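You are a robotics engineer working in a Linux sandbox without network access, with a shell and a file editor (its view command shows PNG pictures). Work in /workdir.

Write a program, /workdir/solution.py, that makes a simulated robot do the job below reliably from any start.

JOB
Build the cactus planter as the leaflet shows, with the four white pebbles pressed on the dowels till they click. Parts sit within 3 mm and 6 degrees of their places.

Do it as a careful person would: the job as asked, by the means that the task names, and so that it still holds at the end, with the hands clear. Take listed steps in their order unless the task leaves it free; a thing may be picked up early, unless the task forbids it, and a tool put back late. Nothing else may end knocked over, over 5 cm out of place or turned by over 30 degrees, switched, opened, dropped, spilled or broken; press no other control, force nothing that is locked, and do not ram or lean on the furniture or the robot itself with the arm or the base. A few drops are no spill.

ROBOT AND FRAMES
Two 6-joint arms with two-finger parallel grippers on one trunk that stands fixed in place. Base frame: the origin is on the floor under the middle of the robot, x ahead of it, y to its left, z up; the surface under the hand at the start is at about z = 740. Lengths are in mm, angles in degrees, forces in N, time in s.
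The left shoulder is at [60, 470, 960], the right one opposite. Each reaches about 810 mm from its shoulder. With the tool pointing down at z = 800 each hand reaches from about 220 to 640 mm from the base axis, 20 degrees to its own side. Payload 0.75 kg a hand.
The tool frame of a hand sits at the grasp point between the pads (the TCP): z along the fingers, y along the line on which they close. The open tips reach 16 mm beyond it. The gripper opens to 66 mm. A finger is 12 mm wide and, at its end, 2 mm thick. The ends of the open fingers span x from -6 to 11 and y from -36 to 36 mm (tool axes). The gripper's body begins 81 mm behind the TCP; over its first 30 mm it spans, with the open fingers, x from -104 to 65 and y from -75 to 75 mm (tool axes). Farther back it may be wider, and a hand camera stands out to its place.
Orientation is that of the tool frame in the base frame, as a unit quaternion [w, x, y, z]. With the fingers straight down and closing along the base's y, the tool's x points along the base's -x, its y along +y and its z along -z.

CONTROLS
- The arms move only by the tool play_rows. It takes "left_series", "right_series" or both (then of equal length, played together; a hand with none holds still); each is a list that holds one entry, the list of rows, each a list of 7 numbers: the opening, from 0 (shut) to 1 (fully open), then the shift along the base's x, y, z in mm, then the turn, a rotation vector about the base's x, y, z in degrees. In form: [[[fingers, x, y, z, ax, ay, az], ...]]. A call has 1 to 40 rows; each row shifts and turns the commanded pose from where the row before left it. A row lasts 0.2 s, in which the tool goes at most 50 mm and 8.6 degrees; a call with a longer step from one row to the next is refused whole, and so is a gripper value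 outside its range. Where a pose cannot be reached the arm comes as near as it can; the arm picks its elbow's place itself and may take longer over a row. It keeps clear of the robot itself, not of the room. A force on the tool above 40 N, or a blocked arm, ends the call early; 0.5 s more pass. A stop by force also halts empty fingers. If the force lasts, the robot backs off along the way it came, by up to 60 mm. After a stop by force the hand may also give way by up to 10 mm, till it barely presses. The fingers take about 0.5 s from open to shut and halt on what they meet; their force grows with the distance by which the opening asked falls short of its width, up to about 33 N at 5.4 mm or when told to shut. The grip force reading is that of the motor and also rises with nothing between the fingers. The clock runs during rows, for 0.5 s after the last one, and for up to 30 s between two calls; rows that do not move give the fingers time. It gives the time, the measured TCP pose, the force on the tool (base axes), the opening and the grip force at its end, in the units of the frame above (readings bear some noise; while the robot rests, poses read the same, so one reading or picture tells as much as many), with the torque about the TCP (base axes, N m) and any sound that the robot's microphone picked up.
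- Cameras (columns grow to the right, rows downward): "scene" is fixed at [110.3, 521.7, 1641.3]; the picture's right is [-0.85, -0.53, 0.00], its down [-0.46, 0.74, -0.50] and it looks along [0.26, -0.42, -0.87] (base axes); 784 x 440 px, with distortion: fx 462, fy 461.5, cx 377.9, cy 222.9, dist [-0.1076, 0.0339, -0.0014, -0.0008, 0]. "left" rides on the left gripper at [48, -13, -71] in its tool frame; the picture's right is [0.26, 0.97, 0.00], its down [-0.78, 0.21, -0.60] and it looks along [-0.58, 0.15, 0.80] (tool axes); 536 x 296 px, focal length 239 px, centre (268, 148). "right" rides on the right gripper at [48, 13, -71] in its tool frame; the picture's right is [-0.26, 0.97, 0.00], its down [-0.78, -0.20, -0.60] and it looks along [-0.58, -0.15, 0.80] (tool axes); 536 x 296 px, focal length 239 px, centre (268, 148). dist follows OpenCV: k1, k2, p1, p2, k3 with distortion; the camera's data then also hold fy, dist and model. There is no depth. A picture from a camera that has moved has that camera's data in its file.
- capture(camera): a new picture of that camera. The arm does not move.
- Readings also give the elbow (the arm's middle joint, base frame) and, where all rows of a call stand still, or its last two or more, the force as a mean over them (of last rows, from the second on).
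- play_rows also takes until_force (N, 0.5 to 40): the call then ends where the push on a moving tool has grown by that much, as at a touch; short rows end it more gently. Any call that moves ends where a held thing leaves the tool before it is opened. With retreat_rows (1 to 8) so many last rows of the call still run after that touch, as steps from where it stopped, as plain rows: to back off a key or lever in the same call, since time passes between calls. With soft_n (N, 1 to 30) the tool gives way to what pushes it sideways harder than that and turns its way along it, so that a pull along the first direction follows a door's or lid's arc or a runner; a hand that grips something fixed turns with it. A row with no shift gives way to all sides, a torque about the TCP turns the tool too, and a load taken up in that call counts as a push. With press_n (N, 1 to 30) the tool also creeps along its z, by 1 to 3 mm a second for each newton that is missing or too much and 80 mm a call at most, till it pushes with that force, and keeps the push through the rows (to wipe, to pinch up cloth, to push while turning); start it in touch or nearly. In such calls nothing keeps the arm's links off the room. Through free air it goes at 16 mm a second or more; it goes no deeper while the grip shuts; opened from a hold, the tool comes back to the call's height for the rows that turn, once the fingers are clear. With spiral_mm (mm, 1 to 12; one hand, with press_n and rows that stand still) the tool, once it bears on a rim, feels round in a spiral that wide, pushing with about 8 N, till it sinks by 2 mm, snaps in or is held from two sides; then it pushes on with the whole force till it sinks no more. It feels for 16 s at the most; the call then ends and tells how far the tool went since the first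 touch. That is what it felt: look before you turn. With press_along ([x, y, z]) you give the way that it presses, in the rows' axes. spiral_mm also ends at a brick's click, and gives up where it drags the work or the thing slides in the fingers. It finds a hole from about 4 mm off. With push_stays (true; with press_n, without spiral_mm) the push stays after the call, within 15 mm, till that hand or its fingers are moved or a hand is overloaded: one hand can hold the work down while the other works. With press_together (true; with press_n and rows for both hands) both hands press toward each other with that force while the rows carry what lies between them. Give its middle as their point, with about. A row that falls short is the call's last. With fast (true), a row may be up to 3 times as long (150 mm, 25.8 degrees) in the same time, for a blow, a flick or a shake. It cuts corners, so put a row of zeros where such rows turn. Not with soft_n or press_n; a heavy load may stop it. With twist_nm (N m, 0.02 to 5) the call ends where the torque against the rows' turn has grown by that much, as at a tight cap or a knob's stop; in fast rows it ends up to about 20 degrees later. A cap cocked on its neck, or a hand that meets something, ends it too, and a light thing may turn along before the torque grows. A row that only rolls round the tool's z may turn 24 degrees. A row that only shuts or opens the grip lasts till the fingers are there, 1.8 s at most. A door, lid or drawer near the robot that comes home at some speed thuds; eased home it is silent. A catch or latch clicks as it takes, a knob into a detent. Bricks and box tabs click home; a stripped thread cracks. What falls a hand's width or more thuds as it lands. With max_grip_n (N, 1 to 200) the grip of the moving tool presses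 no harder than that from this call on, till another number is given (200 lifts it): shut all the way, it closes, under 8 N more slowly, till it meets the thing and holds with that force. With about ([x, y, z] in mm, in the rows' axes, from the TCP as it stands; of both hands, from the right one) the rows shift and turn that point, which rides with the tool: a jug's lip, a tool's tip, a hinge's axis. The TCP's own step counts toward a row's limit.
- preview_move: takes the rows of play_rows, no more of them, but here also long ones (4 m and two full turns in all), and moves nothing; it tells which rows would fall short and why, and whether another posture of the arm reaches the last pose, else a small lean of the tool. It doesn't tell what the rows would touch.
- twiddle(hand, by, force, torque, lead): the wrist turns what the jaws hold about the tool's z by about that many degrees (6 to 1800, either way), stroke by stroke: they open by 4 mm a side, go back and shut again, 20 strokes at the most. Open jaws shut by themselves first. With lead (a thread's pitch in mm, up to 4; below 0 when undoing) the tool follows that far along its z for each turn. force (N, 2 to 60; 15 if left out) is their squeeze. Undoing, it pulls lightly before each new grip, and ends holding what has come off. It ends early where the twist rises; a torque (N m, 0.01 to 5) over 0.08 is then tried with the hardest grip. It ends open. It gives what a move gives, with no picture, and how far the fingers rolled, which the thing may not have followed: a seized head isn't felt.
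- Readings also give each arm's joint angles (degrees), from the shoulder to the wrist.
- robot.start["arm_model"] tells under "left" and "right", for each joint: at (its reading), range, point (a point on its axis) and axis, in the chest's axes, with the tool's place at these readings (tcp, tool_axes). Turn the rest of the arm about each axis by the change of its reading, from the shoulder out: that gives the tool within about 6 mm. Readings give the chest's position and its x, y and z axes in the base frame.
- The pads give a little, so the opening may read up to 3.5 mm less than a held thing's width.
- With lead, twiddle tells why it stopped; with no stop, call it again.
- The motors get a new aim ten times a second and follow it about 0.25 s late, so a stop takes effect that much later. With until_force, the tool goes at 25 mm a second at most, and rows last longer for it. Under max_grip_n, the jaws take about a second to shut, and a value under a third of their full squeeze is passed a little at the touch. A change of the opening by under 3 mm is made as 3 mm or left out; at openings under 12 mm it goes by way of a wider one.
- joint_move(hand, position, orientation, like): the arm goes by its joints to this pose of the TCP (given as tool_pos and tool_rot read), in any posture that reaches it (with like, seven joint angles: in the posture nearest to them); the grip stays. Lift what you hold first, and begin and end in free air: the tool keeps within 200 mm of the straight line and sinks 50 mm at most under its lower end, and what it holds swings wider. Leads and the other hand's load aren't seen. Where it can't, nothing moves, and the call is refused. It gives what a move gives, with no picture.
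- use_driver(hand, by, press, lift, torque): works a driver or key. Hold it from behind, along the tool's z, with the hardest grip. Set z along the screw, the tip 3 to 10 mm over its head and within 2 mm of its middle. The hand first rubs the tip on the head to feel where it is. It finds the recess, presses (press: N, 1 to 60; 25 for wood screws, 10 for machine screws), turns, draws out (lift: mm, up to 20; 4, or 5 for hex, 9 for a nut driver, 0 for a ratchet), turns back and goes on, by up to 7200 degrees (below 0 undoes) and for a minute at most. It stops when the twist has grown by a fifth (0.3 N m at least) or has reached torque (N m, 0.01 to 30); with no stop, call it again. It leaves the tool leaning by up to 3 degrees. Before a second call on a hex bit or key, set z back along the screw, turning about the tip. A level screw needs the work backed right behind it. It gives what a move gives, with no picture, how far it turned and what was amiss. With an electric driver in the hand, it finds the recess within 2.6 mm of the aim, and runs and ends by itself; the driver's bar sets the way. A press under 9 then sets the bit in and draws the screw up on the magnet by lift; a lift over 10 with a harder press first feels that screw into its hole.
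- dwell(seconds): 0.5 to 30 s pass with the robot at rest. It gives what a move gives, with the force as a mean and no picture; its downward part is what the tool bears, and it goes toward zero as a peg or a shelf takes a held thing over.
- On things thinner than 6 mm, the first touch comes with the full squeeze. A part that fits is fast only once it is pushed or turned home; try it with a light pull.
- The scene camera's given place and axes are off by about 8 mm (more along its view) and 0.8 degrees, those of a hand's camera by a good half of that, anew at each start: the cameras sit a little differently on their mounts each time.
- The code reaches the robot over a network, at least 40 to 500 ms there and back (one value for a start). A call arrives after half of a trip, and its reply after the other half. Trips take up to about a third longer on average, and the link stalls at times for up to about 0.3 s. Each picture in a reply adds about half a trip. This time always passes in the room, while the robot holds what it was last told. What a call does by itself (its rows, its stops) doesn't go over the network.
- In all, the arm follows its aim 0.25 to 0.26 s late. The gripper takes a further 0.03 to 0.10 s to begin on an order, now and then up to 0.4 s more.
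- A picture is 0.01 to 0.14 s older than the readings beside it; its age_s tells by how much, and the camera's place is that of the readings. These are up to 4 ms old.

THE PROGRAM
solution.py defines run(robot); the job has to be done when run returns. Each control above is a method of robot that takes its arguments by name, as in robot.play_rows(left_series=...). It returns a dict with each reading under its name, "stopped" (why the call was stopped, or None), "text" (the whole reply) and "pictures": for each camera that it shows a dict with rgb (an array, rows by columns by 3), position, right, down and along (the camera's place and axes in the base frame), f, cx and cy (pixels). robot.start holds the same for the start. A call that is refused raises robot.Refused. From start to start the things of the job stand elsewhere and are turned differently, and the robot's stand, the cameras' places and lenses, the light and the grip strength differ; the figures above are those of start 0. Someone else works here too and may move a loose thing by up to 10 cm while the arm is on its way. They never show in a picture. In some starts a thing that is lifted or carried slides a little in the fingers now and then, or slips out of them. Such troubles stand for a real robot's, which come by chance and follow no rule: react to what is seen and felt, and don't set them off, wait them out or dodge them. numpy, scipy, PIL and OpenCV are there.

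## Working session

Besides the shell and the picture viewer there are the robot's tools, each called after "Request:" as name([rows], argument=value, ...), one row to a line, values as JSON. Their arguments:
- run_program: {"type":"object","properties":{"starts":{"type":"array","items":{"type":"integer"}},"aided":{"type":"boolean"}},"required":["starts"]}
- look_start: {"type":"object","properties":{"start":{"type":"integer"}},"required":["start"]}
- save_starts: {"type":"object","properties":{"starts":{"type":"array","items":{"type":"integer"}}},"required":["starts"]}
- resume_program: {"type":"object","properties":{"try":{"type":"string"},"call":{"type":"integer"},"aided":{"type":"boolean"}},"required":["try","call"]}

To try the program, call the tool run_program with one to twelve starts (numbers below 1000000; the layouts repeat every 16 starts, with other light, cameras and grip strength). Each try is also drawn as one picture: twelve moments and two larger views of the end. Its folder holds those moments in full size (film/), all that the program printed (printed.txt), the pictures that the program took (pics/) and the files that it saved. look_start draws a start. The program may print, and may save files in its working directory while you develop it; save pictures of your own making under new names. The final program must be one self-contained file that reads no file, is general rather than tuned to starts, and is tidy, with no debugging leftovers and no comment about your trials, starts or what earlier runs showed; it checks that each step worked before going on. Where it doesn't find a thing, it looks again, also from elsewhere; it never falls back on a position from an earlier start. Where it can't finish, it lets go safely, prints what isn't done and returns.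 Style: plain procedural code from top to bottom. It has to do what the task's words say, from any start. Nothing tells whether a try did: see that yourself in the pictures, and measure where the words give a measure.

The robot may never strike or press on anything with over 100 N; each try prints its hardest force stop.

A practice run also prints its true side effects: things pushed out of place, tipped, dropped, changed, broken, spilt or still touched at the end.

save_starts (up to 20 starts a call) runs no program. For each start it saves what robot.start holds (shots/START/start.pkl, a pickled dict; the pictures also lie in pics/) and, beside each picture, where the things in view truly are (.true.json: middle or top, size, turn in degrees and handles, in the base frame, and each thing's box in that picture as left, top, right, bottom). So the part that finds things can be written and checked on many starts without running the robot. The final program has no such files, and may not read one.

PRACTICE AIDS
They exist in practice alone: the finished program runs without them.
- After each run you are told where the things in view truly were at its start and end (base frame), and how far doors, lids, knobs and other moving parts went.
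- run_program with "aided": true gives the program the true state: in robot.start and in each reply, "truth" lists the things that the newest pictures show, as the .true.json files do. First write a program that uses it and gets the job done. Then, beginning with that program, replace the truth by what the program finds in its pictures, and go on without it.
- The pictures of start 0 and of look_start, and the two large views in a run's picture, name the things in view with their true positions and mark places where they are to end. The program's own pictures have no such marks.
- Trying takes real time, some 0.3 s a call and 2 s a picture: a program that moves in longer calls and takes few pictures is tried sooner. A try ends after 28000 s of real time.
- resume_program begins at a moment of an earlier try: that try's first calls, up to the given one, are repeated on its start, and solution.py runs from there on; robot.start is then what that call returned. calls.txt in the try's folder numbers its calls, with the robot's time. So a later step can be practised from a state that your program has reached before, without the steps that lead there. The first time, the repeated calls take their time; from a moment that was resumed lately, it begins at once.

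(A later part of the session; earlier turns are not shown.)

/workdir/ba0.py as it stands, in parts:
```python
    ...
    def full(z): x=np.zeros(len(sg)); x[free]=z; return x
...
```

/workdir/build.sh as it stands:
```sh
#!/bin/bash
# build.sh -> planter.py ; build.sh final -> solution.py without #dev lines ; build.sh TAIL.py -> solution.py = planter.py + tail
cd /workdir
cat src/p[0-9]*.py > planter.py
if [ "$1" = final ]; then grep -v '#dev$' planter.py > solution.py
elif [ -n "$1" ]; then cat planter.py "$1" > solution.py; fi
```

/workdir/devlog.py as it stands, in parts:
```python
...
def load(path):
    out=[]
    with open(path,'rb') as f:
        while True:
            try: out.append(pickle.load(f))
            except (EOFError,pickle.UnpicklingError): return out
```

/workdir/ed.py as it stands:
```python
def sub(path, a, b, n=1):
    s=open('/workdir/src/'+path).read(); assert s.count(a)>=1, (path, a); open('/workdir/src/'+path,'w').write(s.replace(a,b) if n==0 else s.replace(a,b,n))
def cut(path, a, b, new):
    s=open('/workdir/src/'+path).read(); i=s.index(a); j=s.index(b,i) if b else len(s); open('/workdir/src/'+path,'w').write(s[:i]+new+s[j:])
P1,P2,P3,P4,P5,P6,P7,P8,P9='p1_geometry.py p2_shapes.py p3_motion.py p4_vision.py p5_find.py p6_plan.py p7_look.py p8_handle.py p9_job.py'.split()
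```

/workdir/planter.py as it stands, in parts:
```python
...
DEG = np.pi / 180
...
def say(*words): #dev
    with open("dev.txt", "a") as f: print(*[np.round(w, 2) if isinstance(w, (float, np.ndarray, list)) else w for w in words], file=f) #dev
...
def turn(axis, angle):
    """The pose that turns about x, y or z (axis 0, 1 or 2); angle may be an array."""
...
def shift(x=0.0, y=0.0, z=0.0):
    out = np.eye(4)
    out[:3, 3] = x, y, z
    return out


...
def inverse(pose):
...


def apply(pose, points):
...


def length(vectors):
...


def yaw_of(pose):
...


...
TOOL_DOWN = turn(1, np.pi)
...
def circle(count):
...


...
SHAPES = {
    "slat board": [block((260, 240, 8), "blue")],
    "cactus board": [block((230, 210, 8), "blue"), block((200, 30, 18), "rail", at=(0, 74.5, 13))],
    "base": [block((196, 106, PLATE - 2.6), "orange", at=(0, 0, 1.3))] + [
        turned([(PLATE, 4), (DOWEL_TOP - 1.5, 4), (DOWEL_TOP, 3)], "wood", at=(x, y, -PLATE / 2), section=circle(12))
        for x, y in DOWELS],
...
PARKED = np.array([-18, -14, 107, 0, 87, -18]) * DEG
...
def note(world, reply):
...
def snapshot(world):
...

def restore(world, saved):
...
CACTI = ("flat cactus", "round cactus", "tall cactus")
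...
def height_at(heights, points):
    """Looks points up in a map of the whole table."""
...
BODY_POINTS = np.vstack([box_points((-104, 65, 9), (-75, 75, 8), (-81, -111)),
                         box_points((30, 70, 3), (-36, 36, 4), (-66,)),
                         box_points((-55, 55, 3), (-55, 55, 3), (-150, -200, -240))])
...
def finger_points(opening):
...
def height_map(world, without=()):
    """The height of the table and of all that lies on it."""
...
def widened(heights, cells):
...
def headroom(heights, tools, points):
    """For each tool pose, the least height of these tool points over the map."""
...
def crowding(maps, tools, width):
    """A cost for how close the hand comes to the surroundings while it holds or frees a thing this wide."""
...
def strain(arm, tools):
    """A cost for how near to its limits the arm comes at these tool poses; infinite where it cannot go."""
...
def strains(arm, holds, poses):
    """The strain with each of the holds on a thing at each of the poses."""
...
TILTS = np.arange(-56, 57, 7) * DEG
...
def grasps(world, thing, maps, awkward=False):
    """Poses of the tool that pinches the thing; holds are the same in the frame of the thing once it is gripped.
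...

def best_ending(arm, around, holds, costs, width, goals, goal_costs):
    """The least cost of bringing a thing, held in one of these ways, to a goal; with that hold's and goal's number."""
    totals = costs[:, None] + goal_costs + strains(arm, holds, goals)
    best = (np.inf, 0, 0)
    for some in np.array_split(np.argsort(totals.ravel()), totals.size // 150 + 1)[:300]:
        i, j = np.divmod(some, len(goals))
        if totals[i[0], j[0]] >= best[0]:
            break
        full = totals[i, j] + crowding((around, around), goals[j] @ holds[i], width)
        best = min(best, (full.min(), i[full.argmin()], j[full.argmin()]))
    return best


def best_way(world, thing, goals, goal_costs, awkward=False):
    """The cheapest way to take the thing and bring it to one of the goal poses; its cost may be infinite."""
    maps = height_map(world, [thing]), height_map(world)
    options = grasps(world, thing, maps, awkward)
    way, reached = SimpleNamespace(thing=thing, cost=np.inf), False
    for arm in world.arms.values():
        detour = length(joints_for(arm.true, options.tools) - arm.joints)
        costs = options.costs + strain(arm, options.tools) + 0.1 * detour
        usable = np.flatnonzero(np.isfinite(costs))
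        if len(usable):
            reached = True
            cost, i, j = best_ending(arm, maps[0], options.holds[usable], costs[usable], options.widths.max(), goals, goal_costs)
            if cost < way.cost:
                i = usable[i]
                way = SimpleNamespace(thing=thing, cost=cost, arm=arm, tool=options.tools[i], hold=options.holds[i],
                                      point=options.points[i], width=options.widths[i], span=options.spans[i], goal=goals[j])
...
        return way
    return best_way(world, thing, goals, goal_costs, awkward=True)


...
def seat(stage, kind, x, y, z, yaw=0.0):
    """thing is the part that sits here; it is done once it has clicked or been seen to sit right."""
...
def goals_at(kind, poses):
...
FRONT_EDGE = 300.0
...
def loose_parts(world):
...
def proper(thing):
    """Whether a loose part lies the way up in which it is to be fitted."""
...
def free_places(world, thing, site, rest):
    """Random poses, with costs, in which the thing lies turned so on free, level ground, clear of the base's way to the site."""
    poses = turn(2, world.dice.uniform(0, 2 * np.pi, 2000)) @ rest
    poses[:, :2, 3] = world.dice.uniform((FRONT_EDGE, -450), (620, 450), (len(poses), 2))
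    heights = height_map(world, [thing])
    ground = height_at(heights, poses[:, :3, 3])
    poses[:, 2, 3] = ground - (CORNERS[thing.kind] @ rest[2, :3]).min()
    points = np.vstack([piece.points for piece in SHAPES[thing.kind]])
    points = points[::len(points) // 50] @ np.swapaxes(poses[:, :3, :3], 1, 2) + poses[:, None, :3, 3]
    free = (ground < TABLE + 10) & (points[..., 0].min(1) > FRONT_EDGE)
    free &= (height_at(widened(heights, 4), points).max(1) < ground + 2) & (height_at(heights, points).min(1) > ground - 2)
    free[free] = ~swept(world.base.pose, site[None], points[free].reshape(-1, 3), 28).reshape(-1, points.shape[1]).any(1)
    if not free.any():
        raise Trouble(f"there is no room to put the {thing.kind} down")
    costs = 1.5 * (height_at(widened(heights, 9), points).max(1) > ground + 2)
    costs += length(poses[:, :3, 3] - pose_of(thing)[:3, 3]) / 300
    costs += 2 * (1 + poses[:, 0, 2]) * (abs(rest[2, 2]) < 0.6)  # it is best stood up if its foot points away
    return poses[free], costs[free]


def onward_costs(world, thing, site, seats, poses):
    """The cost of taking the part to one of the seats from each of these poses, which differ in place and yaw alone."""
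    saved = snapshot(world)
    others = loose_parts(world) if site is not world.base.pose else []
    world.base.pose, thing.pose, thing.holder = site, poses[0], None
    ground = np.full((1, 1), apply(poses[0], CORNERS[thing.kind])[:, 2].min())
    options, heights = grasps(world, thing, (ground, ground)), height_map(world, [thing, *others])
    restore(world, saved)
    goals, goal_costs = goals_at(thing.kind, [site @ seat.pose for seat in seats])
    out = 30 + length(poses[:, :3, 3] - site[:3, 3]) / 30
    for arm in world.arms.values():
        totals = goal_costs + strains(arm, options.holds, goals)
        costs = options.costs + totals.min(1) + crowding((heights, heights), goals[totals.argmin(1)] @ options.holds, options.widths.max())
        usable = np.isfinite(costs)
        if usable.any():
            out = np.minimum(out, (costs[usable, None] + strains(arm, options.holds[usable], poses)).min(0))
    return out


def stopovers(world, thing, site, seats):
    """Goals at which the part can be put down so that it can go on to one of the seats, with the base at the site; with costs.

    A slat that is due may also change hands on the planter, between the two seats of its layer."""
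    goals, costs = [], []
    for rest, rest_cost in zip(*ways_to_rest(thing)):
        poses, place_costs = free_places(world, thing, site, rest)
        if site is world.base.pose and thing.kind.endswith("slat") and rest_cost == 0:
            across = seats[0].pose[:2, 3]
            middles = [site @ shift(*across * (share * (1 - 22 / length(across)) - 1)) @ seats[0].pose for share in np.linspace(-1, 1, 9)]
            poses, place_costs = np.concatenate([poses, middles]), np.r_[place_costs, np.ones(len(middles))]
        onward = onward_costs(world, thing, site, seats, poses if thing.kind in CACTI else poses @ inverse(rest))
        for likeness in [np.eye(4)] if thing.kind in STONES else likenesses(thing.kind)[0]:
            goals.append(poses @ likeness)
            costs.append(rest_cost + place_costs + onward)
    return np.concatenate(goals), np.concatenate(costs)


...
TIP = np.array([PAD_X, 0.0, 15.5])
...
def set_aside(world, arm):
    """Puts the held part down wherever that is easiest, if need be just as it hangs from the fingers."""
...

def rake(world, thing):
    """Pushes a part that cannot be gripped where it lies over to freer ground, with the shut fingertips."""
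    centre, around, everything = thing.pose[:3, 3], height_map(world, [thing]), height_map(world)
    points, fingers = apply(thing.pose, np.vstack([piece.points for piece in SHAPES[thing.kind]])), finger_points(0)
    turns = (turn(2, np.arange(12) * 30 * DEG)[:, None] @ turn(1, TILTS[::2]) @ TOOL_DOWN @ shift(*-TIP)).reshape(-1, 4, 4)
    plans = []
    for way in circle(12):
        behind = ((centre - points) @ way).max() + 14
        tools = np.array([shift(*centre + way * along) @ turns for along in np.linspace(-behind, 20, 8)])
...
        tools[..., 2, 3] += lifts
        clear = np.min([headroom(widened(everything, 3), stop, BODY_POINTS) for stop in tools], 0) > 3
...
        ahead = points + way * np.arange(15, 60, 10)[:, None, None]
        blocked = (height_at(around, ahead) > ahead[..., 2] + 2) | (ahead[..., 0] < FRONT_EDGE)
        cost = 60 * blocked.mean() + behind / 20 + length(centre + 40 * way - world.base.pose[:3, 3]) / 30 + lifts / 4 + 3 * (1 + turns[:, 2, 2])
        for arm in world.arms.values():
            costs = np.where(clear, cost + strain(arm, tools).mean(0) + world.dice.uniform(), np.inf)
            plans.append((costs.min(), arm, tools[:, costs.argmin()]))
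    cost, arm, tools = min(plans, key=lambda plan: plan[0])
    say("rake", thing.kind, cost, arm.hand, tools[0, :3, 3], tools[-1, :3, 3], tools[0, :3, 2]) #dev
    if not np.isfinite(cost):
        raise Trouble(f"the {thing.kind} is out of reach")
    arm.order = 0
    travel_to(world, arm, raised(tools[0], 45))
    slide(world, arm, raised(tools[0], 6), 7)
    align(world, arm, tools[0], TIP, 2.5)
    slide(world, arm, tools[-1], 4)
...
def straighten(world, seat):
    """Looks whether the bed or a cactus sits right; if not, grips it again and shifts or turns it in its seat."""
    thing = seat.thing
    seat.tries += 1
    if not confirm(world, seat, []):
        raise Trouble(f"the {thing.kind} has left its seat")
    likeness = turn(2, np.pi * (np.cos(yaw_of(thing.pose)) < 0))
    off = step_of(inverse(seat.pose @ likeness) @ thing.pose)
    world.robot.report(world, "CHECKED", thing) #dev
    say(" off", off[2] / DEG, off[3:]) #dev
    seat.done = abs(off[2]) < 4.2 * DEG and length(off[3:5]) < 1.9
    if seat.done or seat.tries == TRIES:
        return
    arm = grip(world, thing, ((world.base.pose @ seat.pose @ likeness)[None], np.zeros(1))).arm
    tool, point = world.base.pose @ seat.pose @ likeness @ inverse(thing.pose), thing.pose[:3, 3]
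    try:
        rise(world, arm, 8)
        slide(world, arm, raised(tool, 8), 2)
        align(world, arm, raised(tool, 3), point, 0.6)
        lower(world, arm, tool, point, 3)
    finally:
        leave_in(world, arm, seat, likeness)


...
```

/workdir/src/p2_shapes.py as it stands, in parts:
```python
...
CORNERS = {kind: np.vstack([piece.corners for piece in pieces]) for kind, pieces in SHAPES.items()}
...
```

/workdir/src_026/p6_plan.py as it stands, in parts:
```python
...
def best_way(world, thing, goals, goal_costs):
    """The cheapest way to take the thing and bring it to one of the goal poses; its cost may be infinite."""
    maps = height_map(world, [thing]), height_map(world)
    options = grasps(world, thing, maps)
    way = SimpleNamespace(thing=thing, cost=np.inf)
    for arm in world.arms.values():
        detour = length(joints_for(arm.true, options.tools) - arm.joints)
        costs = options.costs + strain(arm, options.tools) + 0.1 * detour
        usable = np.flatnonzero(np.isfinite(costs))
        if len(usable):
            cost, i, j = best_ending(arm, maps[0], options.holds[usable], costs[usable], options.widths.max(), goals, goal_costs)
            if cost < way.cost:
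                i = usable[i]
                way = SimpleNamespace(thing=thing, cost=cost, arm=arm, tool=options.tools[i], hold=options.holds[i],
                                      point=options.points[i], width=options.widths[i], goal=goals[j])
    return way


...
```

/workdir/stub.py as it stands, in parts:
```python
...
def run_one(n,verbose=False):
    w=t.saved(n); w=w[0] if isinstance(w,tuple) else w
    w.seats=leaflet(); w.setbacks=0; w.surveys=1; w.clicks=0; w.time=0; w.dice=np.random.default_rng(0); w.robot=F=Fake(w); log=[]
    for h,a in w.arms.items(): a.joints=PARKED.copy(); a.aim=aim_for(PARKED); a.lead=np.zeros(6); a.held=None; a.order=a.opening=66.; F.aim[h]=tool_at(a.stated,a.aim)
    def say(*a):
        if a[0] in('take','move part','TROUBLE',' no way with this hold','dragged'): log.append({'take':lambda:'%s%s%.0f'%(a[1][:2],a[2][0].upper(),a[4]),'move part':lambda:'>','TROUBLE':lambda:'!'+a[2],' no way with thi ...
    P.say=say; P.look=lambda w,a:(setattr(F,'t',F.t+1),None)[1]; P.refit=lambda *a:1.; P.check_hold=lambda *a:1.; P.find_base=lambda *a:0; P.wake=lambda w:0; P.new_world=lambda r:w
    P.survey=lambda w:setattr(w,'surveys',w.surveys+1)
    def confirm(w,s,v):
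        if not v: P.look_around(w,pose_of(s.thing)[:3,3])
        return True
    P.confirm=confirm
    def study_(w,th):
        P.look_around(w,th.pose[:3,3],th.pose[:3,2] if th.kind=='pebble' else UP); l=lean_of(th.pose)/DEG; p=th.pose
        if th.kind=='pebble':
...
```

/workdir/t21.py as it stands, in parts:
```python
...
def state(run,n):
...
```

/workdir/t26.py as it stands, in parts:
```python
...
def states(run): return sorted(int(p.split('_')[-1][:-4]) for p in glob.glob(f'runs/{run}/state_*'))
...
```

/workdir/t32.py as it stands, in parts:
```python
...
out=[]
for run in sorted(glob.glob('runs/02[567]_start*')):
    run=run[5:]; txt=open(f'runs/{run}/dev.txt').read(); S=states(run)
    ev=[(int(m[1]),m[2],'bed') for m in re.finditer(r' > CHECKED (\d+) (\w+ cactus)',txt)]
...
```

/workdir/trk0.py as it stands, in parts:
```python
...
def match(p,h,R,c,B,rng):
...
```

```bash
cd /workdir && python - <<'E'
from ed import *
sub(P8,"    seat.done = abs(off[2]) < 4.2 * DEG and length(off[3:5]) < 1.9\n","    seat.done = abs(off[2]) < (4.2 if thing.kind in (\"bed\", \"flat cactus\") else 5.5) * DEG and length(off[3:5]) < 1.9\n")
s=open('stub.py').read(); s=s.replace("P.refit=lambda *a:1.;","P.refit=lambda *a:1.; P.support=lambda *a:(100,1.);"); open('stub.py','w').write(s)
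import re,glob
o=[]
for r in sorted(glob.glob('runs/02[567]_start*')):
    L=open(r+'/dev.txt').read().split('\n')
    for i,l in enumerate(L):
        if l.startswith(' grip'):
            j=i
            while not L[j].startswith('  fit'): j-=1
            m=re.match(r'  fit (\d+) (.*?) \[ *(\S+) +(\S+) *\]',L[j]); o.append((float(m[4]),float(m[3]),m[2],r[5:],m[1]))
print(len(o),sorted(o)[:10])
E
./build.sh; (python stub.py 0 1 2 3 4 5 6 7 > v/o1 2>&1 & python stub.py 8 9 10 11 12 13 14 15 > v/o2 2>&1; wait; cat v/o1 v/o2 | cut -c1-260)
```

```text
569 [(0.0, 158.05, 'pebble', '027_start93', '77'), (0.02, 200.98, 'long slat', '025_start64', '841'), (0.5, 630.2, 'long slat', '027_start86', '965'), (0.51, 143.1, 'pebble', '025_start64', '338'), (0.52, 174.77, 'pebble', '025_start67', '562'), (0.55, 182.59, 'pebble', '026_start72', '1017'), (0.55, 183.21, 'pebble', '027_start83', '417'), (0.56, 185.68, 'pebble', '025_start64', '486'), (0.56, 187.02, 'pebble', '026_start73', '360'), (0.57, 161.03, 'pebble', '026_start72', '964')]
0 baL2  loL1 loL0 shR3 shL2 loL1 loL0 peR2 peR0 peL0 peR0 beR1 > taR3 taR1 flR1 roR2 taR0 beL1  | wrist 204 t 1458 cpu 42 ['The planter is built.']
1 > loL5 > taR3 baR1  loL2 loL1 shR6 shL0 loL2 loL2 peR1 peR0 peR0 peR0 beR0 flR5 roR0 taR0 taR0 beR0  | wrist 221 t 1518 cpu 44 ['The planter is built.']
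2 > loL2 baL0  loL1 loL1 shR7 shL2 loL2 loL2 peR1 peL0 peR0 peR0 beR0 > flL7 flL0 roR1 taR0 taR0 beL1  | wrist 237 t 1543 cpu 42 ['The planter is built.']
3 > peL0 baL0  loL1 loL0 shL1 shL1 loL1 loL1 peL2 peL0 peL0 peL0 beR2 flL7 roR3 taR0 taL0 beL0  | wrist 225 t 1431 cpu 41 ['The planter is built.']
4 baL0  loL1 loL0 shL1 shL1 loL1 loL0 peR4 peR3 peR2 peL0 beR1 roR1 taR1 flR0 taR0 beL0  | wrist 230 t 1389 cpu 36 ['The planter is built.']
5 > loL2 > shL4 > peR1 baL1  loL1 loL1 > shL1 shR0 shL1 loL2 loL1 peR1 peR1 peR0 peR0 beR1 > roR37 roR9 flR1 taR0 taL0 roL0 beL0  | wrist 217 t 1794 cpu 50 ['The planter is built.']
6 > loL1 > peR0 baR1  loL1 loL0 shL2 shL2 loL1 loL0 peR1 peR1 peL2 peR0 beR1 roR1 taR0 flR0 taR0 beL0  | wrist 226 t 1547 cpu 45 ['The planter is built.']
7 > flR4 > peR1 baL0  loL2 loL1 shL2 shL1 loL7 loL1 peR2 peR1 peR0 peR0 beR0 roR0 flR0 taR0 taR0 beR0  | wrist 210 t 1539 cpu 40 ['The planter is built.']
8 > shL1 > peR0 baL1  loL1 loL0 > shL1 shR0 shL1 loL1 loL1 peR1 peR1 peR0 peR0 beR0 taR1 flR1 roR1 taL0 beL1  | wrist 246 t 1586 cpu 46 ['The planter is built.']
9 > shR2 baL1  loL1 loL0 shL0 shR0 loL1 loL0 peR1 peR1 peR1 peR0 beR0 taR1 roR1 flR0 taR0 beR0  | wrist 253 t 1476 cpu 41 ['The planter is built.']
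10 > shL1 > peR1 baL0  loL1 loL0 > shL30 shR0 shL0 loL1 loL1 > peR9 peR0 peR3 peR0 peR0 beR0 flR2 taR1 roR1 taR0 beL1  | wrist 247 t 1652 cpu 51 ['The planter is built.']
11 > shR1 > taL4 > peR1 baR2  loL2 loL2 > shL28 shL5 shR0 loL2 loL2 > peR8 > peR7 peR0 peR1 peR0 peR0 beR0 flR1 roR1 taL0 taR0 beR0  | wrist 251 t 1787 cpu 60 ['The planter is built.']
12 > peR0 > peR0 baR0  loL3 loL2 shL3 shR2 loR5 loL2 peR0 peR0 peR0 peR0 peR0 beR0 taR1 flR0 roR0 taR0 beR0  | wrist 245 t 1487 cpu 47 ['The planter is built.']
13 > peL0 baR0  loL2 loL1 shL1 shL1 loL3 loL1 peR5 peR3 peR0 peL0 beR0 flR2 taR1 roR5 taR0 beL0  | wrist 208 t 1465 cpu 43 ['The planter is built.']
14 > shL3 shL3 baR0  loL1 loL1 > shL1 shR0 shL1 loL2 loL1 peR1 peR1 peR0 peR0 beR0 taR2 flR1 roR0 taR0 beR1  | wrist 221 t 1523 cpu 39 ['The planter is built.']
15 > loR2 baR0  loR0 loL0 > shL26 shL1 shL0 loL2 loL0 peR2 peR1 peR0 peR0 beR0 roR2 flR1 taR0 taR0 beR1  | wrist 215 t 1509 cpu 38 ['The planter is built.']
```

```bash
cd /workdir && for r in runs/02[4567]_start*; do grep -A14 -E '^move part .* cactus' $r/dev.txt | grep -E '^move part|^take|recognise|TROUBLE|HEARD' | cut -c1-75 | head -9 | sed "s/^/$(basename $r | cut -c1-3,10-) /" | sed -e 's/  */ /g'; done 2>/dev/null | grep -v '02783' | head -70
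```

```text
02564 move part tall cactus
02564 take tall cactus left cost 37.04
02564 take tall cactus left cost 35.53
02564 TROUBLE 775 the tall cactus is out of reach
02566 move part flat cactus
02566 take flat cactus left cost 8.49
02571 move part flat cactus
02571 take flat cactus right cost 3.7
02675 move part tall cactus
02675 take tall cactus left cost 4.01
02681 move part tall cactus
02681 take tall cactus right cost 3.42
02685 move part flat cactus
02685 TROUBLE 904 the flat cactus is out of reach
02685 recognise flat cactus 0.67 [ 592.19 -292.7 747.54] 94.55
02685 recognise tall cactus 0.75 [353.32 -70.21 783.58] 0.57
02685 move part flat cactus
02685 take flat cactus right cost 15.63
02685 TROUBLE 1230 the right arm stopped: stopped in row 9 (right hand): the forc
02685 move part flat cactus
02685 take flat cactus right cost 16.15
027101 move part round cactus
027101 take round cactus right cost 36.96
027101 move part round cactus
027101 take round cactus right cost 37.72
02787 move part flat cactus
02787 take flat cactus right cost 3.65
02791 move part tall cactus
02791 take tall cactus left cost 4.03
```

```bash
cd /workdir && for r in 025_start66 026_start82 027_start87 027_start91 026_start81 027_start101; do echo "# $r"; grep -E '^move part .* cactus|^take .* cactus|recognise.*cactus|TROUBLE|HEARD thud|SEATED.*cactus' runs/$r/dev.txt | tail -n +4 | cut -c1-75 | sed -e 's/  */ /g' -e 's/ cactus//' -e 's/true-mine.*//' | head -16 | tr '\n' ';'; echo; done
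```

```text
# 025_start66
TROUBLE 97 the base is not where it was; recognise flat 0.92 [615.15 -2.01 777.86] 0.09; recognise round 0.9 [ 536.6 -402.76 771.85] 0.07; recognise tall 0.67 [ 495.19 -171.75 791.61] 0.02; recognise round 0.8 [ 536.33 -402.69 771.72] 0.19;take round right cost 0.23; > SEATED 1098 round ; recognise tall 0.66 [ 494.16 -171.92 791.58] 0.08;take tall right cost 0.39; > SEATED 1138 tall ; recognise flat 0.78 [614.82 -2.09 777.89] 0.04;move part flat;take flat left cost 8.49; recognise flat 0.83 [363.04 -97.29 777.93] 0.38; recognise flat 0.8 [363.13 -97.29 777.9 ] 0.3;take flat right cost 0.52;
# 026_start82
 recognise flat 0.9 [617.66 -0.49 776.5 ] 0.26;take flat left cost 4.29; > SEATED 643 flat ; recognise round 0.9 [ 539.14 -401.55 770.51] 1.03;take round right cost 0.44; > SEATED 682 round ; recognise tall 0.7 [ 496.56 -170.68 792.06] 1.22;take tall right cost 0.44; > SEATED 721 tall ;
# 027_start87
 recognise flat 0.8 [355.5 -31.25 777.3 ] 0.22;move part flat;take flat right cost 3.65; recognise flat 0.82 [ 349.24 -104.68 777.37] 0.31; recognise round 0.9 [ 531.61 -151.53 770.71] 0.83;take round right cost 0.51; > SEATED 688 round ; recognise flat 0.81 [ 349.44 -104.71 777.23] 0.09;take flat right cost 0.27; > SEATED 728 flat ; recognise tall 0.82 [ 625.44 -165.7 783.63] 0.39;take tall right cost 0.34; > SEATED 768 tall ;
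# 027_start91
 recognise tall 0.89 [415.94 -14.58 783.54] 0.19;move part tall;take tall left cost 4.03; recognise tall 0.8 [354.43 176.07 791.17] 0.43;TROUBLE 182 the long slat is not where it was; recognise flat 0.54 [353.95 178.27 785.13] 1.74; recognise round 0.93 [ 378.92 -541.12 771.1 ] 0.82; recognise tall 0.56 [ 291.31 -348.24 782.87] 1.54; recognise tall 0.37 [ 292.62 -348.05 783.15] 1.3; recognise tall 0.35 [ 292.36 -347.91 783.11] 2.38;TROUBLE 997 the tall is not where it was; recognise flat 0.61 [354.18 177.69 785.86] 1.54; recognise round 0.92 [ 378.8 -540.69 771.27] 0.95; recognise tall 0.55 [ 291.34 -347.69 783.3 ] 2.15; recognise tall 0.36 [ 292.29 -348.08 783.11] 2.0; recognise tall 0.4 [ 292.76 -348.34 783.33] 1.27;
# 026_start81
 recognise tall 0.77 [417.94 -71.4 783.57] 0.33;move part tall;take tall right cost 3.42; recognise tall 0.93 [ 354.43 -149.18 783.72] 0.13; recognise flat 0.91 [ 630.45 -190.63 776.29] 0.45;take flat right cost 2.44; > SEATED 799 flat ; recognise round 0.95 [ 600.9 -332.59 770.48] 0.49;take round right cost 0.08; > SEATED 837 round ; recognise tall 0.87 [ 354.3 -149.58 783.45] 0.57;take tall right cost 0.11; > SEATED 877 tall ;take tall right cost 0.07;
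# 027_start101
TROUBLE 163 the base is not where it was; recognise flat 0.91 [ 590.04 -352.73 776.32] 0.36; recognise round 0.79 [ 390.7 -189.72 762.15] 118.63; recognise tall 0.9 [353.16 -68.26 783.47] 0.24; recognise round 0.87 [ 390.73 -189.19 762.52] 118.61;move part round;take round right cost 36.96; recognise round 0.84 [ 326.28 -127.96 754.64] 118.73;move part round;take round right cost 37.72; recognise round 0.81 [ 401.94 -173.23 761.88] 116.87;take round right cost 9.51; > SEATED 854 round ; recognise flat 0.84 [ 589.65 -352.82 776.68] 0.04;take flat right cost 1.08; > SEATED 892 flat ;
```

```bash
cd /workdir && python - <<'E'
from ed import *
sub(P6,'''        costs = options.costs + totals.min(1) + crowding((heights, heights), goals[totals.argmin(1)] @ options.holds, options.widths.max())
''','''        easiest = np.argsort(totals, 1)[:, :900 // len(totals) + 1]
        crowded = crowding((heights, heights), (goals[easiest] @ options.holds[:, None]).reshape(-1, 4, 4), options.widths.max())
        costs = options.costs + (np.take_along_axis(totals, easiest, 1) + crowded.reshape(easiest.shape)).min(1)
''')
E
./build.sh; (python stub.py 5 0 > v/o1 2>&1 & python stub.py 11 2 > v/o2 2>&1; wait; cat v/o1 v/o2 | cut -c1-260); cat > t35.py <<'E'
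from t26 import *
run='027_start101'; S=states(run); 
import planter as P
for s in S:
    w=state(run,s)
    if w.seats[10].thing: break
t=[t for t in w.things if t.kind=='round cactus'][0]; seat=w.seats[-3]; print(s,t.pose.round(2),w.base.pose[:3,3],yaw_of(w.base.pose)/DEG)
for k in range(6):
    t0=time.process_time(); p0=t.pose
    way=best_way(w,t,*stopovers(w,t,w.base.pose,[seat])); t.pose=way.goal
    d=best_way(w,t,*goals_at(t.kind,[w.base.pose@seat.pose])); print('relay %.1f'%way.cost,way.goal[:3,3].round(),way.goal[:3,2].round(2),'then %.1f'%d.cost,(d.goal@d.hold)[:3,2].round(2) if d.cost<99 else '','cpu %.1f'%(time.process_time()-t0)); t.pose=p0
E
python t35.py
```

```text
5 > loL2 > shL4 > peR1 baL1  loL1 loL1 > shL1 shR0 shL1 loL2 loL1 peR1 peR1 peR0 peR0 beR1 > roR10 > roR11 > roR11 > roR12 > roR13 !a round cactus does not get to where it can be fitted from roL13 flR1 taR0 taL0 roL1 beL1  | wrist 213 t 2049 cpu 56 ['The plant
0 baL2  loL1 loL0 shR3 shL2 loL1 loL0 peR2 peR0 peL0 peR0 beR1 > taR3 taR1 flR1 roR2 taR0 beL1  | wrist 204 t 1458 cpu 37 ['The planter is built.']
11 > shR1 > taL4 > peR1 baR2  loL2 loL2 > shL28 shL5 shR0 loL2 loL2 > peR8 > peR7 peR0 peR1 peR0 peR0 beR0 flR1 roR1 taL0 taR0 beR0  | wrist 251 t 1787 cpu 52 ['The planter is built.']
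2 > loL2 baL0  loL1 loL1 shR7 shL2 loL2 loL2 peR1 peL0 peR0 peR0 beR0 > flL7 flL0 roR1 taR0 taR0 beL1  | wrist 237 t 1543 cpu 38 ['The planter is built.']
768 [[  -0.46   -0.1     0.88  390.32]
 [  -0.24    0.97   -0.01 -189.67]
 [  -0.85   -0.21   -0.47  762.49]
 [   0.      0.      0.      1.  ]] [422.19   0.45 748.84] -53.58272036967195
relay 9.7 [ 384. -175.  763.] [-0.81  0.35 -0.47] then inf  cpu 1.4
relay 9.7 [ 396. -172.  763.] [-0.78  0.41 -0.47] then inf  cpu 1.3
relay 9.8 [ 410. -204.  763.] [-0.85  0.24 -0.47] then 7.7 [ 0.83  0.31 -0.47] cpu 1.2
relay 9.7 [ 392. -175.  763.] [-0.85  0.25 -0.47] then 7.7 [ 0.83  0.31 -0.47] cpu 1.2
relay 9.8 [ 399. -203.  763.] [-0.78  0.42 -0.47] then 7.4 [ 0.83  0.31 -0.47] cpu 1.2
relay 9.8 [ 399. -213.  763.] [-0.83  0.29 -0.47] then 7.7 [ 0.83  0.31 -0.47] cpu 1.2
```

```bash
cd /workdir && python - <<'E'
from ed import *
cut(P6,"def onward_costs(","def stopovers(",'''def onward_costs(world, thing, site, seats, poses):
    """The cost of taking the part to one of the seats from each of these poses, which differ in place and yaw alone."""
    saved = snapshot(world)
    others = loose_parts(world) if site is not world.base.pose else []
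    world.base.pose, thing.pose, thing.holder = site, poses[0], None
    ground = np.full((1, 1), apply(poses[0], CORNERS[thing.kind])[:, 2].min())
    options, maps = grasps(world, thing, (ground, ground)), [height_map(world, [thing, *others])] * 2
    restore(world, saved)
    goals, goal_costs = goals_at(thing.kind, [site @ seat.pose for seat in seats])
    width, out = options.widths.max(), 30 + length(poses[:, :3, 3] - site[:3, 3]) / 30
    for arm in world.arms.values():
        totals = goal_costs + strains(arm, options.holds, goals)
        easiest = np.argsort(totals, 1)[:, :900 // len(totals) + 1]
        crowded = crowding(maps, (goals[easiest] @ options.holds[:, None]).reshape(-1, 4, 4), width)
        costs = options.costs + (np.take_along_axis(totals, easiest, 1) + crowded.reshape(easiest.shape)).min(1)
        holds = options.holds[np.isfinite(costs)]
        if len(holds):
            totals = costs[np.isfinite(costs), None] + strains(arm, holds, poses)
            out = np.minimum(out, totals.min(0) + np.minimum(crowding(maps, poses @ holds[totals.argmin(0)], width), 12))
    return out


''')
E
./build.sh; python t35.py | tail -6; (python stub.py 5 0 10 8 > v/o1 2>&1 & python stub.py 11 2 15 14 > v/o2 2>&1; wait; cat v/o1 v/o2 | cut -c1-230)
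```

```text
relay 9.9 [ 389. -229.  763.] [-0.79  0.39 -0.47] then 7.6 [ 0.83  0.31 -0.47] cpu 1.6
relay 10.9 [ 439. -245.  763.] [-0.75  0.47 -0.47] then 9.0 [ 0.92 -0.16 -0.36] cpu 1.5
relay 9.8 [ 410. -204.  763.] [-0.85  0.24 -0.47] then 7.7 [ 0.83  0.31 -0.47] cpu 1.5
relay 9.8 [ 393. -212.  763.] [-0.8   0.37 -0.47] then 7.5 [ 0.83  0.31 -0.47] cpu 1.5
relay 9.8 [ 399. -203.  763.] [-0.78  0.42 -0.47] then 7.4 [ 0.83  0.31 -0.47] cpu 1.6
relay 9.8 [ 399. -213.  763.] [-0.83  0.29 -0.47] then 7.7 [ 0.83  0.31 -0.47] cpu 1.5
5 > loL2 > shL4 > peR1 baL1  loL1 loL1 > shL1 shR0 shL1 loL2 loL1 peR1 peR1 peR1 peR0 beR1 > roR22 > roR23 > roR23 > roR13 roL9 flR1 taR0 taL0 roL0 beL0  | wrist 212 t 1990 cpu 55 ['The planter is built.']
0 baL2  loL1 loL0 shR3 shL2 loL1 loL0 peR2 peR0 peL0 peR0 beR1 > taR3 taR1 flR1 roR2 taR0 beL1  | wrist 204 t 1458 cpu 38 ['The planter is built.']
10 > shL1 > peR1 baL0  loL1 loL0 > shL30 shR0 shL0 loL1 loL1 > peR13 > peR5 peR0 peR3 peR0 peR0 beR0 flR2 taR1 roR1 taR0 beL1  | wrist 222 t 1701 cpu 53 ['The planter is built.']
8 > shL1 > peR0 baL1  loL1 loL0 > shL1 shR0 shL1 loL1 loL1 peR1 peR1 peR0 peR0 beR0 taR1 flR1 roR1 taL0 beL1  | wrist 246 t 1586 cpu 45 ['The planter is built.']
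11 > shR1 > taL4 > peR1 baR2  loL2 loL2 > shL28 shL0 shR0 loL2 loL2 > peR8 > peR7 peR0 peR1 peR0 peR0 beR0 flR1 roR1 taL0 taR0 beR0  | wrist 251 t 1773 cpu 54 ['The planter is built.']
2 > loL2 baL0  loL1 loL1 shR7 shL2 loL2 loL2 peR1 peL0 peR0 peR0 beR0 > flL7 flL0 roR1 taR0 taR0 beL1  | wrist 237 t 1543 cpu 40 ['The planter is built.']
15 > loR2 baR0  loR0 loL0 > shL26 shL1 shL0 loL2 loL0 peR2 peR1 peR0 peR0 beR0 roR2 flR1 taR0 taR0 beR1  | wrist 215 t 1509 cpu 39 ['The planter is built.']
14 > shL3 baR0  loL1 loL1 > shL2 shR0 shL0 loL2 loL1 peR1 peR1 peR0 peR0 beR0 taR2 flR1 roR0 taR0 beR1  | wrist 221 t 1514 cpu 40 ['The planter is built.']
```

```bash
cd /workdir && python - <<'E'
from ed import *
sub(P6,"world.dice.uniform(0, 2 * np.pi, 2000)","world.dice.uniform(0, 2 * np.pi, 8000 if thing.kind in CACTI and not proper(thing) else 2000)")
E
./build.sh; (python stub.py 5 > v/o1 2>&1 & python stub.py 0 > v/o2 2>&1; wait; cat v/o1 v/o2 | cut -c1-230)
cat > t36.py <<'E'
from t26 import *
# set_aside feasibility from the logged situations
import planter as P
class Stop(Exception): pass
def pd(w,a,g): print('  goal',g[:3,3].round(),g[:3,2].round(2),'tool z',(g@inverse(a.held.pose))[:3,2].round(2),'strain %.1f'%strain(a,(g@inverse(a.held.pose))[None])[0])
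P.put_down=pd
for run,n,kind,hand in(('027_start96',714,'tall cactus','left'),('027_start86',None,'long slat','left'),('027_start84',None,'pebble','right'),('027_start84',None,'bed','right'),('027_start84',None,'flat cactus','right')):
    w=state(run,n or states(run)[0]); t=[t for t in loose_parts(w) if t.kind==kind][0]; a=w.arms[hand]
    o=grasps(w,t,(height_map(w,[t]),height_map(w))); ok=np.flatnonzero(np.isfinite(o.costs)); print(run,kind)
    for i in ok[[0,len(ok)//3,len(ok)//2,-1]]:
        s=snapshot(w); t.holder=a; t.pose=shift(z=-4)@inverse(o.holds[i]); a.held=t; a.opening=o.widths[i]-1; a.joints=PARKED; t0=time.process_time()
        try: P.set_aside(w,a)
        except Trouble as e: print(e)
        restore(w,s); a.held=None
    print(' cpu %.1f'%(time.process_time()-t0))
E
python t36.py
```

```text
5 > loL2 > shL4 > peR1 baL1  loL1 loL1 > shL1 shR0 shL1 loL2 loL1 peR1 peR1 peR1 peR0 beR1 > roR13 roL10 flR1 taR0 taL0 roL0 beL0  | wrist 209 t 1826 cpu 53 ['The planter is built.']
0 baL2  loL1 loL0 shR3 shL2 loL1 loL0 peR2 peR0 peL0 peR0 beR1 > taR2 taR1 flR1 roR2 taR0 beL1  | wrist 204 t 1458 cpu 42 ['The planter is built.']
027_start96 tall cactus
  goal [424. 436. 773.] [ 0.3   0.45 -0.84] tool z [-0.03  0.03 -1.  ] strain 0.0
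  goal [444. 358. 763.] [-0.86 -0.34 -0.39] tool z [ 0.01 -0.04 -1.  ] strain 0.1
  goal [417. 305. 762.] [-0.97 -0.23 -0.03] tool z [ 0.   -0.04 -1.  ] strain 0.0
  goal [431. 434. 771.] [-0.49 -0.4  -0.78] tool z [-0.02  0.03 -1.  ] strain 0.0
 cpu 0.8
027_start86 long slat
  goal [446. 156. 756.] [0. 0. 1.] tool z [ 0.67  0.08 -0.74] strain 0.1
  goal [588. 390. 749.] [0. 0. 1.] tool z [-0.01  0.24 -0.97] strain 0.0
  goal [601. 269. 748.] [0. 0. 1.] tool z [-0.03 -0.67 -0.74] strain 0.1
  goal [601. 377. 748.] [0. 0. 1.] tool z [-0.01  0.57 -0.82] strain 0.4
 cpu 0.2
027_start84 pebble
  goal [ 396. -255.  760.] [-0.06  1.    0.  ] tool z [-0.08  0.78 -0.62] strain 0.2
  goal [ 434. -416.  753.] [-1.   -0.02 -0.04] tool z [ 0. -0. -1.] strain 0.0
  goal [ 486. -448.  753.] [-1.    0.04 -0.  ] tool z [ 0.  0. -1.] strain 0.0
  goal [ 456. -414.  754.] [-1.    0.06  0.  ] tool z [ 0. -0. -1.] strain 0.0
 cpu 0.3
027_start84 bed
  goal [ 475. -413.  766.] [0. 0. 1.] tool z [-0.22  0.8  -0.55] strain 0.0
  goal [ 443. -428.  766.] [0. 0. 1.] tool z [-0.35  0.76 -0.55] strain 0.1
  goal [ 417. -439.  766.] [0. 0. 1.] tool z [-0.19  0.73 -0.66] strain 0.1
  goal [ 389. -450.  766.] [0. 0. 1.] tool z [-0.65 -0.52 -0.55] strain 0.0
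 cpu 0.2
027_start84 flat cactus
  goal [ 437. -448.  772.] [-0.07  0.55  0.83] tool z [-0.04  0.01 -1.  ] strain 0.0
  goal [ 442. -443.  777.] [0. 0. 1.] tool z [-0.02 -0.12 -0.99] strain 0.0
  goal [ 436. -443.  777.] [0. 0. 1.] tool z [-0.06  0.24 -0.97] strain 0.0
  goal [ 372. -447.  777.] [0. 0. 1.] tool z [-0.37  0.29 -0.88] strain 0.0
 cpu 0.3
```

```bash
cd /workdir && sed -n '755,757p' runs/027_start83/calls.txt; cat > tail_res.py <<'E'


def run(robot, run=run):
    import sys, pickle, os, time, traceback; sys.path.insert(0, '/workdir'); import devlog, json
    np.set_printoptions(precision=2, suppress=True, linewidth=200)
    robot = devlog.Log(robot, globals()); opts = json.load(open('/workdir/v/res.json')); globals().update(opts.get('set', {}))
    w = pickle.load(open('/workdir/runs/' + opts['state'], 'rb')); w.robot = robot; w.setbacks = opts.get('setbacks', 0)
    if 'left_tool_rot' in robot.start: note(w, robot.start)
    first = [1]; real = survey
    globals().update(new_world=lambda r: w, wake=lambda w: 0, survey=lambda w: first.pop() if first else real(w))
    exec(opts.get('code', ''), globals(), {'w': w})
    try: run(robot)
    except Exception:
        say(traceback.format_exc()); print(traceback.format_exc()[-400:])
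E
echo '{"state":"027_start83/state_756.pkl","set":{"PATIENCE":2200}}' > v/res.json; ./build.sh tail_res.py
```

```text
755 1374.5 s capture
756 1378.9 s play_rows
757 1396.0 s play_rows
```

Request:
resume_program(try="027_start83", call=756, aided=true)

```text
start 83: the program ran to its end; ended at 2304 s after 402 calls; force stops 0; side effects: none; picture: runs/028_start83/film.png
truly, at the start (base frame, mm): planter base middle [553.0, 133.0, 774.0], turned 166.0 degrees; long slat middle [460.0, 261.0, 754.0], turned 0.0 degrees; long slat middle [460.0, 313.0, 754.0], turned 0.0 degrees; long slat middle [460.0, 417.0, 754.0], turned 0.0 degrees; long slat middle [460.0, 469.0, 754.0], turned 0.0 degrees; short slat middle [396.0, 365.0, 754.0], turned 0.0 degrees; short slat middle [308.0, 280.0, 746.0], turned 88.0 degrees; gravel bed middle [479.0, -144.0, 774.0], turned -85.0 degrees; round pebble cactus middle [372.0, -231.0, 765.0], turned -140.0 degrees; tall pebble cactus middle [588.0, -312.0, 775.0], turned -55.0 degrees; flat pebble cactus middle [581.0, -10.0, 771.0], turned -79.0 degrees; pebble finial middle [374.0, 126.0, 750.0], turned -24.0 degrees; pebble finial middle [499.0, 25.0, 750.0], turned 33.0 degrees; pebble finial middle [347.0, 193.0, 750.0], turned -152.0 degrees; pebble finial middle [319.0, -8.0, 750.0], turned -165.0 degrees; cactus board middle [482.0, -144.0, 753.0], turned -85.0 degrees
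truly, at the end (base frame, mm): planter base middle [436.0, 93.0, 774.0], turned -143.0 degrees; long slat middle [413.0, 124.0, 764.0], turned -143.0 degrees; long slat middle [459.0, 63.0, 764.0], turned -143.0 degrees; long slat middle [459.0, 63.0, 790.0], turned -143.0 degrees; long slat middle [413.0, 123.0, 790.0], turned 37.0 degrees; short slat middle [502.0, 143.0, 777.0], turned -52.0 degrees; short slat middle [369.0, 43.0, 777.0], turned 127.0 degrees; gravel bed middle [436.0, 93.0, 784.0], turned -143.0 degrees; round pebble cactus middle [372.0, -231.0, 765.0], turned -140.0 degrees; tall pebble cactus middle [588.0, -312.0, 775.0], turned -55.0 degrees; flat pebble cactus middle [551.0, 41.0, 749.0], turned 44.0 degrees; pebble finial middle [524.0, 113.0, 807.0], turned 37.0 degrees; pebble finial middle [479.0, 174.0, 807.0], turned 29.0 degrees; pebble finial middle [392.0, 13.0, 807.0], turned -24.0 degrees; pebble finial middle [346.0, 74.0, 807.0], turned -67.0 degrees; cactus board middle [483.0, -144.0, 753.0], turned -85.0 degrees
Looking again, since the flat cactus is out of reach.
Looking again, since the flat cactus is out of reach.
Looking again, since the flat cactus is out of reach.
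Looking again, since the flat cactus is out of reach.
Looking again, since the flat cactus is out of reach.
Not done: the bed sits askew.
Not done: a round cactus is not in its place.
Not done: a tall cactus is not in its place.
Not done: a flat cactus is not in its place.
```

```bash
cd /workdir; grep -E 'rake|take|recognise flat|TROUBLE|move part|state' runs/028_start83/dev.txt | cut -c1-130 | sed 's/  */ /g' | head -40
```

```text
=== state 4 t 1384.8
 recognise flat cactus 0.9 [523.02 -53.01 760.78] 90.15
move part flat cactus
rake flat cactus 7.59 right [ 520.71 -107.67 772.87] [520.71 -37.01 772.87] [ 0.23 0.41 -0.88]
 recognise flat cactus 0.15 [522.27 -54.64 758.92] 96.24
 recognise flat cactus 0.8 [511.36 -10.25 751.89] 88.67
 recognise flat cactus 0.78 [510.76 -10.69 752.39] 90.87
move part flat cactus
rake flat cactus 6.14 right [495.23 -37.59 767.32] [518.44 2.62 767.32] [ 0.23 0.41 -0.88]
 recognise flat cactus 0.21 [510.38 -10.9 749.24] 93.59
 recognise flat cactus 0.88 [526.93 12.7 749. ] 90.7
 recognise flat cactus 0.9 [527.11 12.85 749.01] 90.44
move part flat cactus
rake flat cactus 6.88 right [506.77 -22.37 761.33] [533.03 23.12 761.33] [ 0.33 0.58 -0.74]
 recognise flat cactus 0.15 [531.59 18.19 776.69] 1.12
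 recognise flat cactus 0.19 [528.42 33.33 776.79] 1.07
 recognise flat cactus 0.82 [548.12 43.89 749.02] 90.49
 recognise flat cactus 0.9 [548.43 44.11 748.89] 90.8
move part flat cactus
rake flat cactus inf left [501.08 44.11 806.92] [557.25 44.11 806.92] [ 0.83 0. -0.56]
TROUBLE 63 the flat cactus is out of reach
 recognise flat cactus 0.82 [548.4 44.54 748.04] 88.89
=== state 125 t 1671.2
 recognise flat cactus 0.81 [548.89 44.07 746.79] 90.12
move part flat cactus
rake flat cactus inf left [501.44 44.07 806.77] [557.71 44.07 806.77] [ 0.83 0. -0.56]
TROUBLE 131 the flat cactus is out of reach
 recognise flat cactus 0.84 [548.39 44.66 748.16] 89.15
=== state 193 t 1821.3
 recognise flat cactus 0.8 [548.69 44.51 747.36] 89.7
move part flat cactus
rake flat cactus inf left [501.09 44.51 806.96] [557.51 44.51 806.96] [ 0.83 0. -0.56]
TROUBLE 199 the flat cactus is out of reach
 recognise flat cactus 0.82 [548.48 44.62 747.63] 88.61
=== state 261 t 1973.5
 recognise flat cactus 0.79 [548.46 44.29 747.73] 89.65
move part flat cactus
rake flat cactus inf left [501.06 44.29 807.06] [557.29 44.29 807.06] [ 0.83 0. -0.56]
TROUBLE 267 the flat cactus is out of reach
 recognise flat cactus 0.88 [548.47 44.43 748.08] 88.44
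```

```bash
cd /workdir && ./build.sh && cat > t37.py <<'E'
from t26 import *
import layouts
w=state('028_start83',125); t=[t for t in w.things if t.kind=='flat cactus'][0]; print(t.pose.round(2))
for xy in ((548,44),(527,13),(511,-10),(480,-20),(520,-200)):
    t.pose[:2,3]=xy
    maps=height_map(w,[t]),height_map(w); o=grasps(w,t,maps); print(xy,'finite grasps',np.isfinite(o.costs).sum(),'of',len(o.costs),[np.isfinite(strain(a,o.tools)).sum() for a in w.arms.values()],[np.isfinite(o.costs+strain(a,o.tools)).sum() for a in w.arms.values()])
    ok=np.isfinite(strain(w.arms['right'],o.tools)); print('  body',headroom(widened(maps[1],3),o.tools[ok],BODY_POINTS).round(),'fingers',headroom(maps[0],o.tools[ok],finger_points(50)).round(),'z',o.tools[ok,2,3].round(), 'tilt',(np.tile(TILTS,2)/DEG)[ok])
t.pose[:2,3]=548,44
import inspect; print(inspect.signature(layouts.top))
cv2.imwrite('v/a.png',cv2.resize(np.clip((height_map(w)[::-1,::-1]-740)*3,0,255).astype(np.uint8),None,fx=2,fy=2,interpolation=0))
E
python t37.py
```

```text
[[  0.71  -0.06  -0.7  548.55]
 [  0.7   -0.04   0.71  44.43]
 [ -0.07  -1.     0.01 747.95]
 [  0.     0.     0.     1.  ]]
(548, 44) finite grasps 14 of 34 [np.int64(6), np.int64(0)] [np.int64(0), np.int64(0)]
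  body [] fingers [] z [] tilt []
(527, 13) finite grasps 13 of 34 [np.int64(4), np.int64(0)] [np.int64(0), np.int64(0)]
  body [] fingers [] z [] tilt []
(511, -10) finite grasps 0 of 34 [np.int64(4), np.int64(0)] [np.int64(0), np.int64(0)]
  body [] fingers [] z [] tilt []
(480, -20) finite grasps 0 of 34 [np.int64(4), np.int64(0)] [np.int64(0), np.int64(0)]
  body [] fingers [] z [] tilt []
(520, -200) finite grasps 0 of 34 [np.int64(0), np.int64(29)] [np.int64(0), np.int64(0)]
  body [  8.  25.  48.  56.  63.  67.  82.  84.  78.  69.  53.  40.  24.   1.  13.  26.  39.  50.  59.  66.  77.  88.  92.  39.  23.   2. -13. -29. -45.] fingers [ 7.  7.  8.  9.  2.  3. 10. 10.  3. 10. 11. 15. 17. 11.  9. 18. 19. 18. 14.  9.  3.  2.  9.  9.  8.  3.  3.  3.  2.] z [780. 779. 779. 778. 777. 776. 782. 781. 772. 778. 779. 781. 781. 774. 782. 783. 785. 785. 782. 777. 778. 779. 779. 779. 780. 774. 774. 775. 775.] tilt [-42. -35. -28. -21. -14.  -7.   0.   7.  14.  21.  28.  35.  42.  49. -56. -49. -42. -35. -28. -21. -14.  -7.   0.   7.  14.  21.  28.  35.  42.]
(items, title='', s=0.36, extra=())
```

View /workdir/v/a.png

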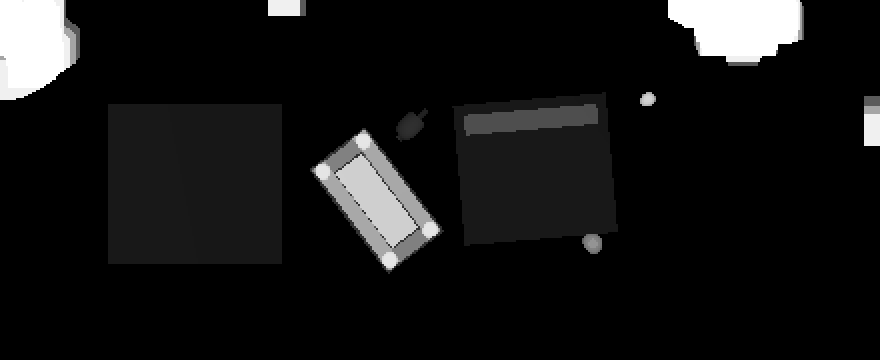

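```bash
cd /workdir && python - <<'E'
from ed import *
sub(P6,"    way, reached = SimpleNamespace(thing=thing, cost=np.inf), False\n","    way = SimpleNamespace(thing=thing, cost=np.inf)\n")
sub(P6,"            reached = True\n","")
sub(P6,'''    if reached or awkward or not thing.kind.endswith("slat"):
''','''    if np.isfinite(way.cost) or awkward or proper(thing) and not thing.kind.endswith("slat"):
''')
sub(P6,'''def best_ending(''','''def pick_cost(world, thing, pose):
    """How hard it would be to take the thing if it lay in this pose; out of reach, it grows with the distance."""
    before, thing.pose = thing.pose, pose
    options = grasps(world, thing, (height_map(world, [thing]), height_map(world)))
    thing.pose = before
    return min(min((options.costs + strain(arm, options.tools)).min(), 10 + length(pose[:2, 3] - arm.true.shoulder[:2, 3]) / 10)
               for arm in world.arms.values())


def best_ending(''')
cut(P8,"def rake(","    cost, arm, tools = min(plans",'''def rake(world, thing):
    """Pushes a part that cannot be gripped where it lies over to better ground, with the shut fingertips."""
    centre, around, everything = thing.pose[:3, 3], height_map(world, [thing]), height_map(world)
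    points, fingers = apply(thing.pose, np.vstack([piece.points for piece in SHAPES[thing.kind]])), finger_points(0)
    turns = (turn(2, np.arange(18) * 20 * DEG)[:, None] @ turn(1, TILTS[::2]) @ TOOL_DOWN @ shift(*-TIP)).reshape(-1, 4, 4)
    plans = []
    for way in circle(12):
        behind = ((centre - points) @ way).max()
        tools = np.array([shift(*centre + way * along) @ turns for along in np.linspace(-behind - 14, 45 - min(behind, 25), 8)])
        lifts = np.max([2 - headroom(widened(around, 1), stop, fingers) for stop in tools], 0).clip(-3)
        tools[..., 2, 3] += lifts
        clear = np.min([headroom(widened(everything, 3), stop, BODY_POINTS) for stop in tools], 0) > 3
        clear &= (headroom(everything, tools[0], fingers) > 0) & (lifts < 0.8 * (points[:, 2].max() - centre[2]))
        ahead = points + way * np.arange(15, 60, 10)[:, None, None]
        blocked = (height_at(around, ahead) > ahead[..., 2] + 2) | (ahead[..., 0] < FRONT_EDGE)
        cost = pick_cost(world, thing, shift(*45 * way) @ thing.pose) + 200 * blocked.mean() + behind / 20 + world.dice.uniform()
        for arm in world.arms.values():
            costs = np.where(clear, cost + strain(arm, tools).mean(0) + lifts / 4 + 3 * turns[:, 2, 2], np.inf)
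            plans.append((costs.min(), arm, tools[:, costs.argmin()]))
''')
E
./build.sh; cat > t38.py <<'E'
from t26 import *
import planter as P
class Stop(Exception): pass
def tt(w,a,T): raise Stop
P.travel_to=tt; P.say=lambda *a:print('   ',*[np.round(x,1) if not isinstance(x,str) else x for x in a])
w=state('027_start83',756); t=[t for t in w.things if t.kind=='flat cactus'][0]; p1=t.pose
p2=[t for t in state('028_start83',125).things if t.kind=='flat cactus'][0].pose
for p in (p1,shift(511-548,-54,3)@p2,shift(527-548,13-44)@p2,p2):
    t.pose=p; t0=time.process_time()
    way=best_way(w,t,*stopovers(w,t,w.base.pose,[w.seats[-1]])); print(p[:3,3].round(),'relay %.1f'%way.cost,(way.arm.hand,round(way.span),way.goal[:3,3].round(),way.goal[:3,2].round(1)) if way.cost<99 else '','cpu %.1f'%(time.process_time()-t0))
    try: P.rake(w,t)
    except (Stop,Trouble): pass
E
python t38.py
```

```text
[524. -52. 760.] relay inf  cpu 3.2
    rake flat cactus 1.7 right [538.6 -21.2 781.8] [509.1 -72.3 781.8] [ 0.4  0.2 -0.9]
[512. -10. 751.] relay inf  cpu 3.3
    rake flat cactus 70.3 right [551.4 -13.6 763. ] [489.2 -13.6 763. ] [ 0.2  0.4 -0.9]
[528.  13. 748.] relay inf  cpu 3.3
    rake flat cactus 73.9 right [507.6 -21.1 761.3] [537.1  30.  761.3] [ 0.3  0.6 -0.7]
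[549.  44. 748.] relay inf  cpu 3.4
    rake flat cactus inf left [501.2  44.4 806.9] [560.2  44.4 806.9] [ 0.8  0.  -0.6]
```

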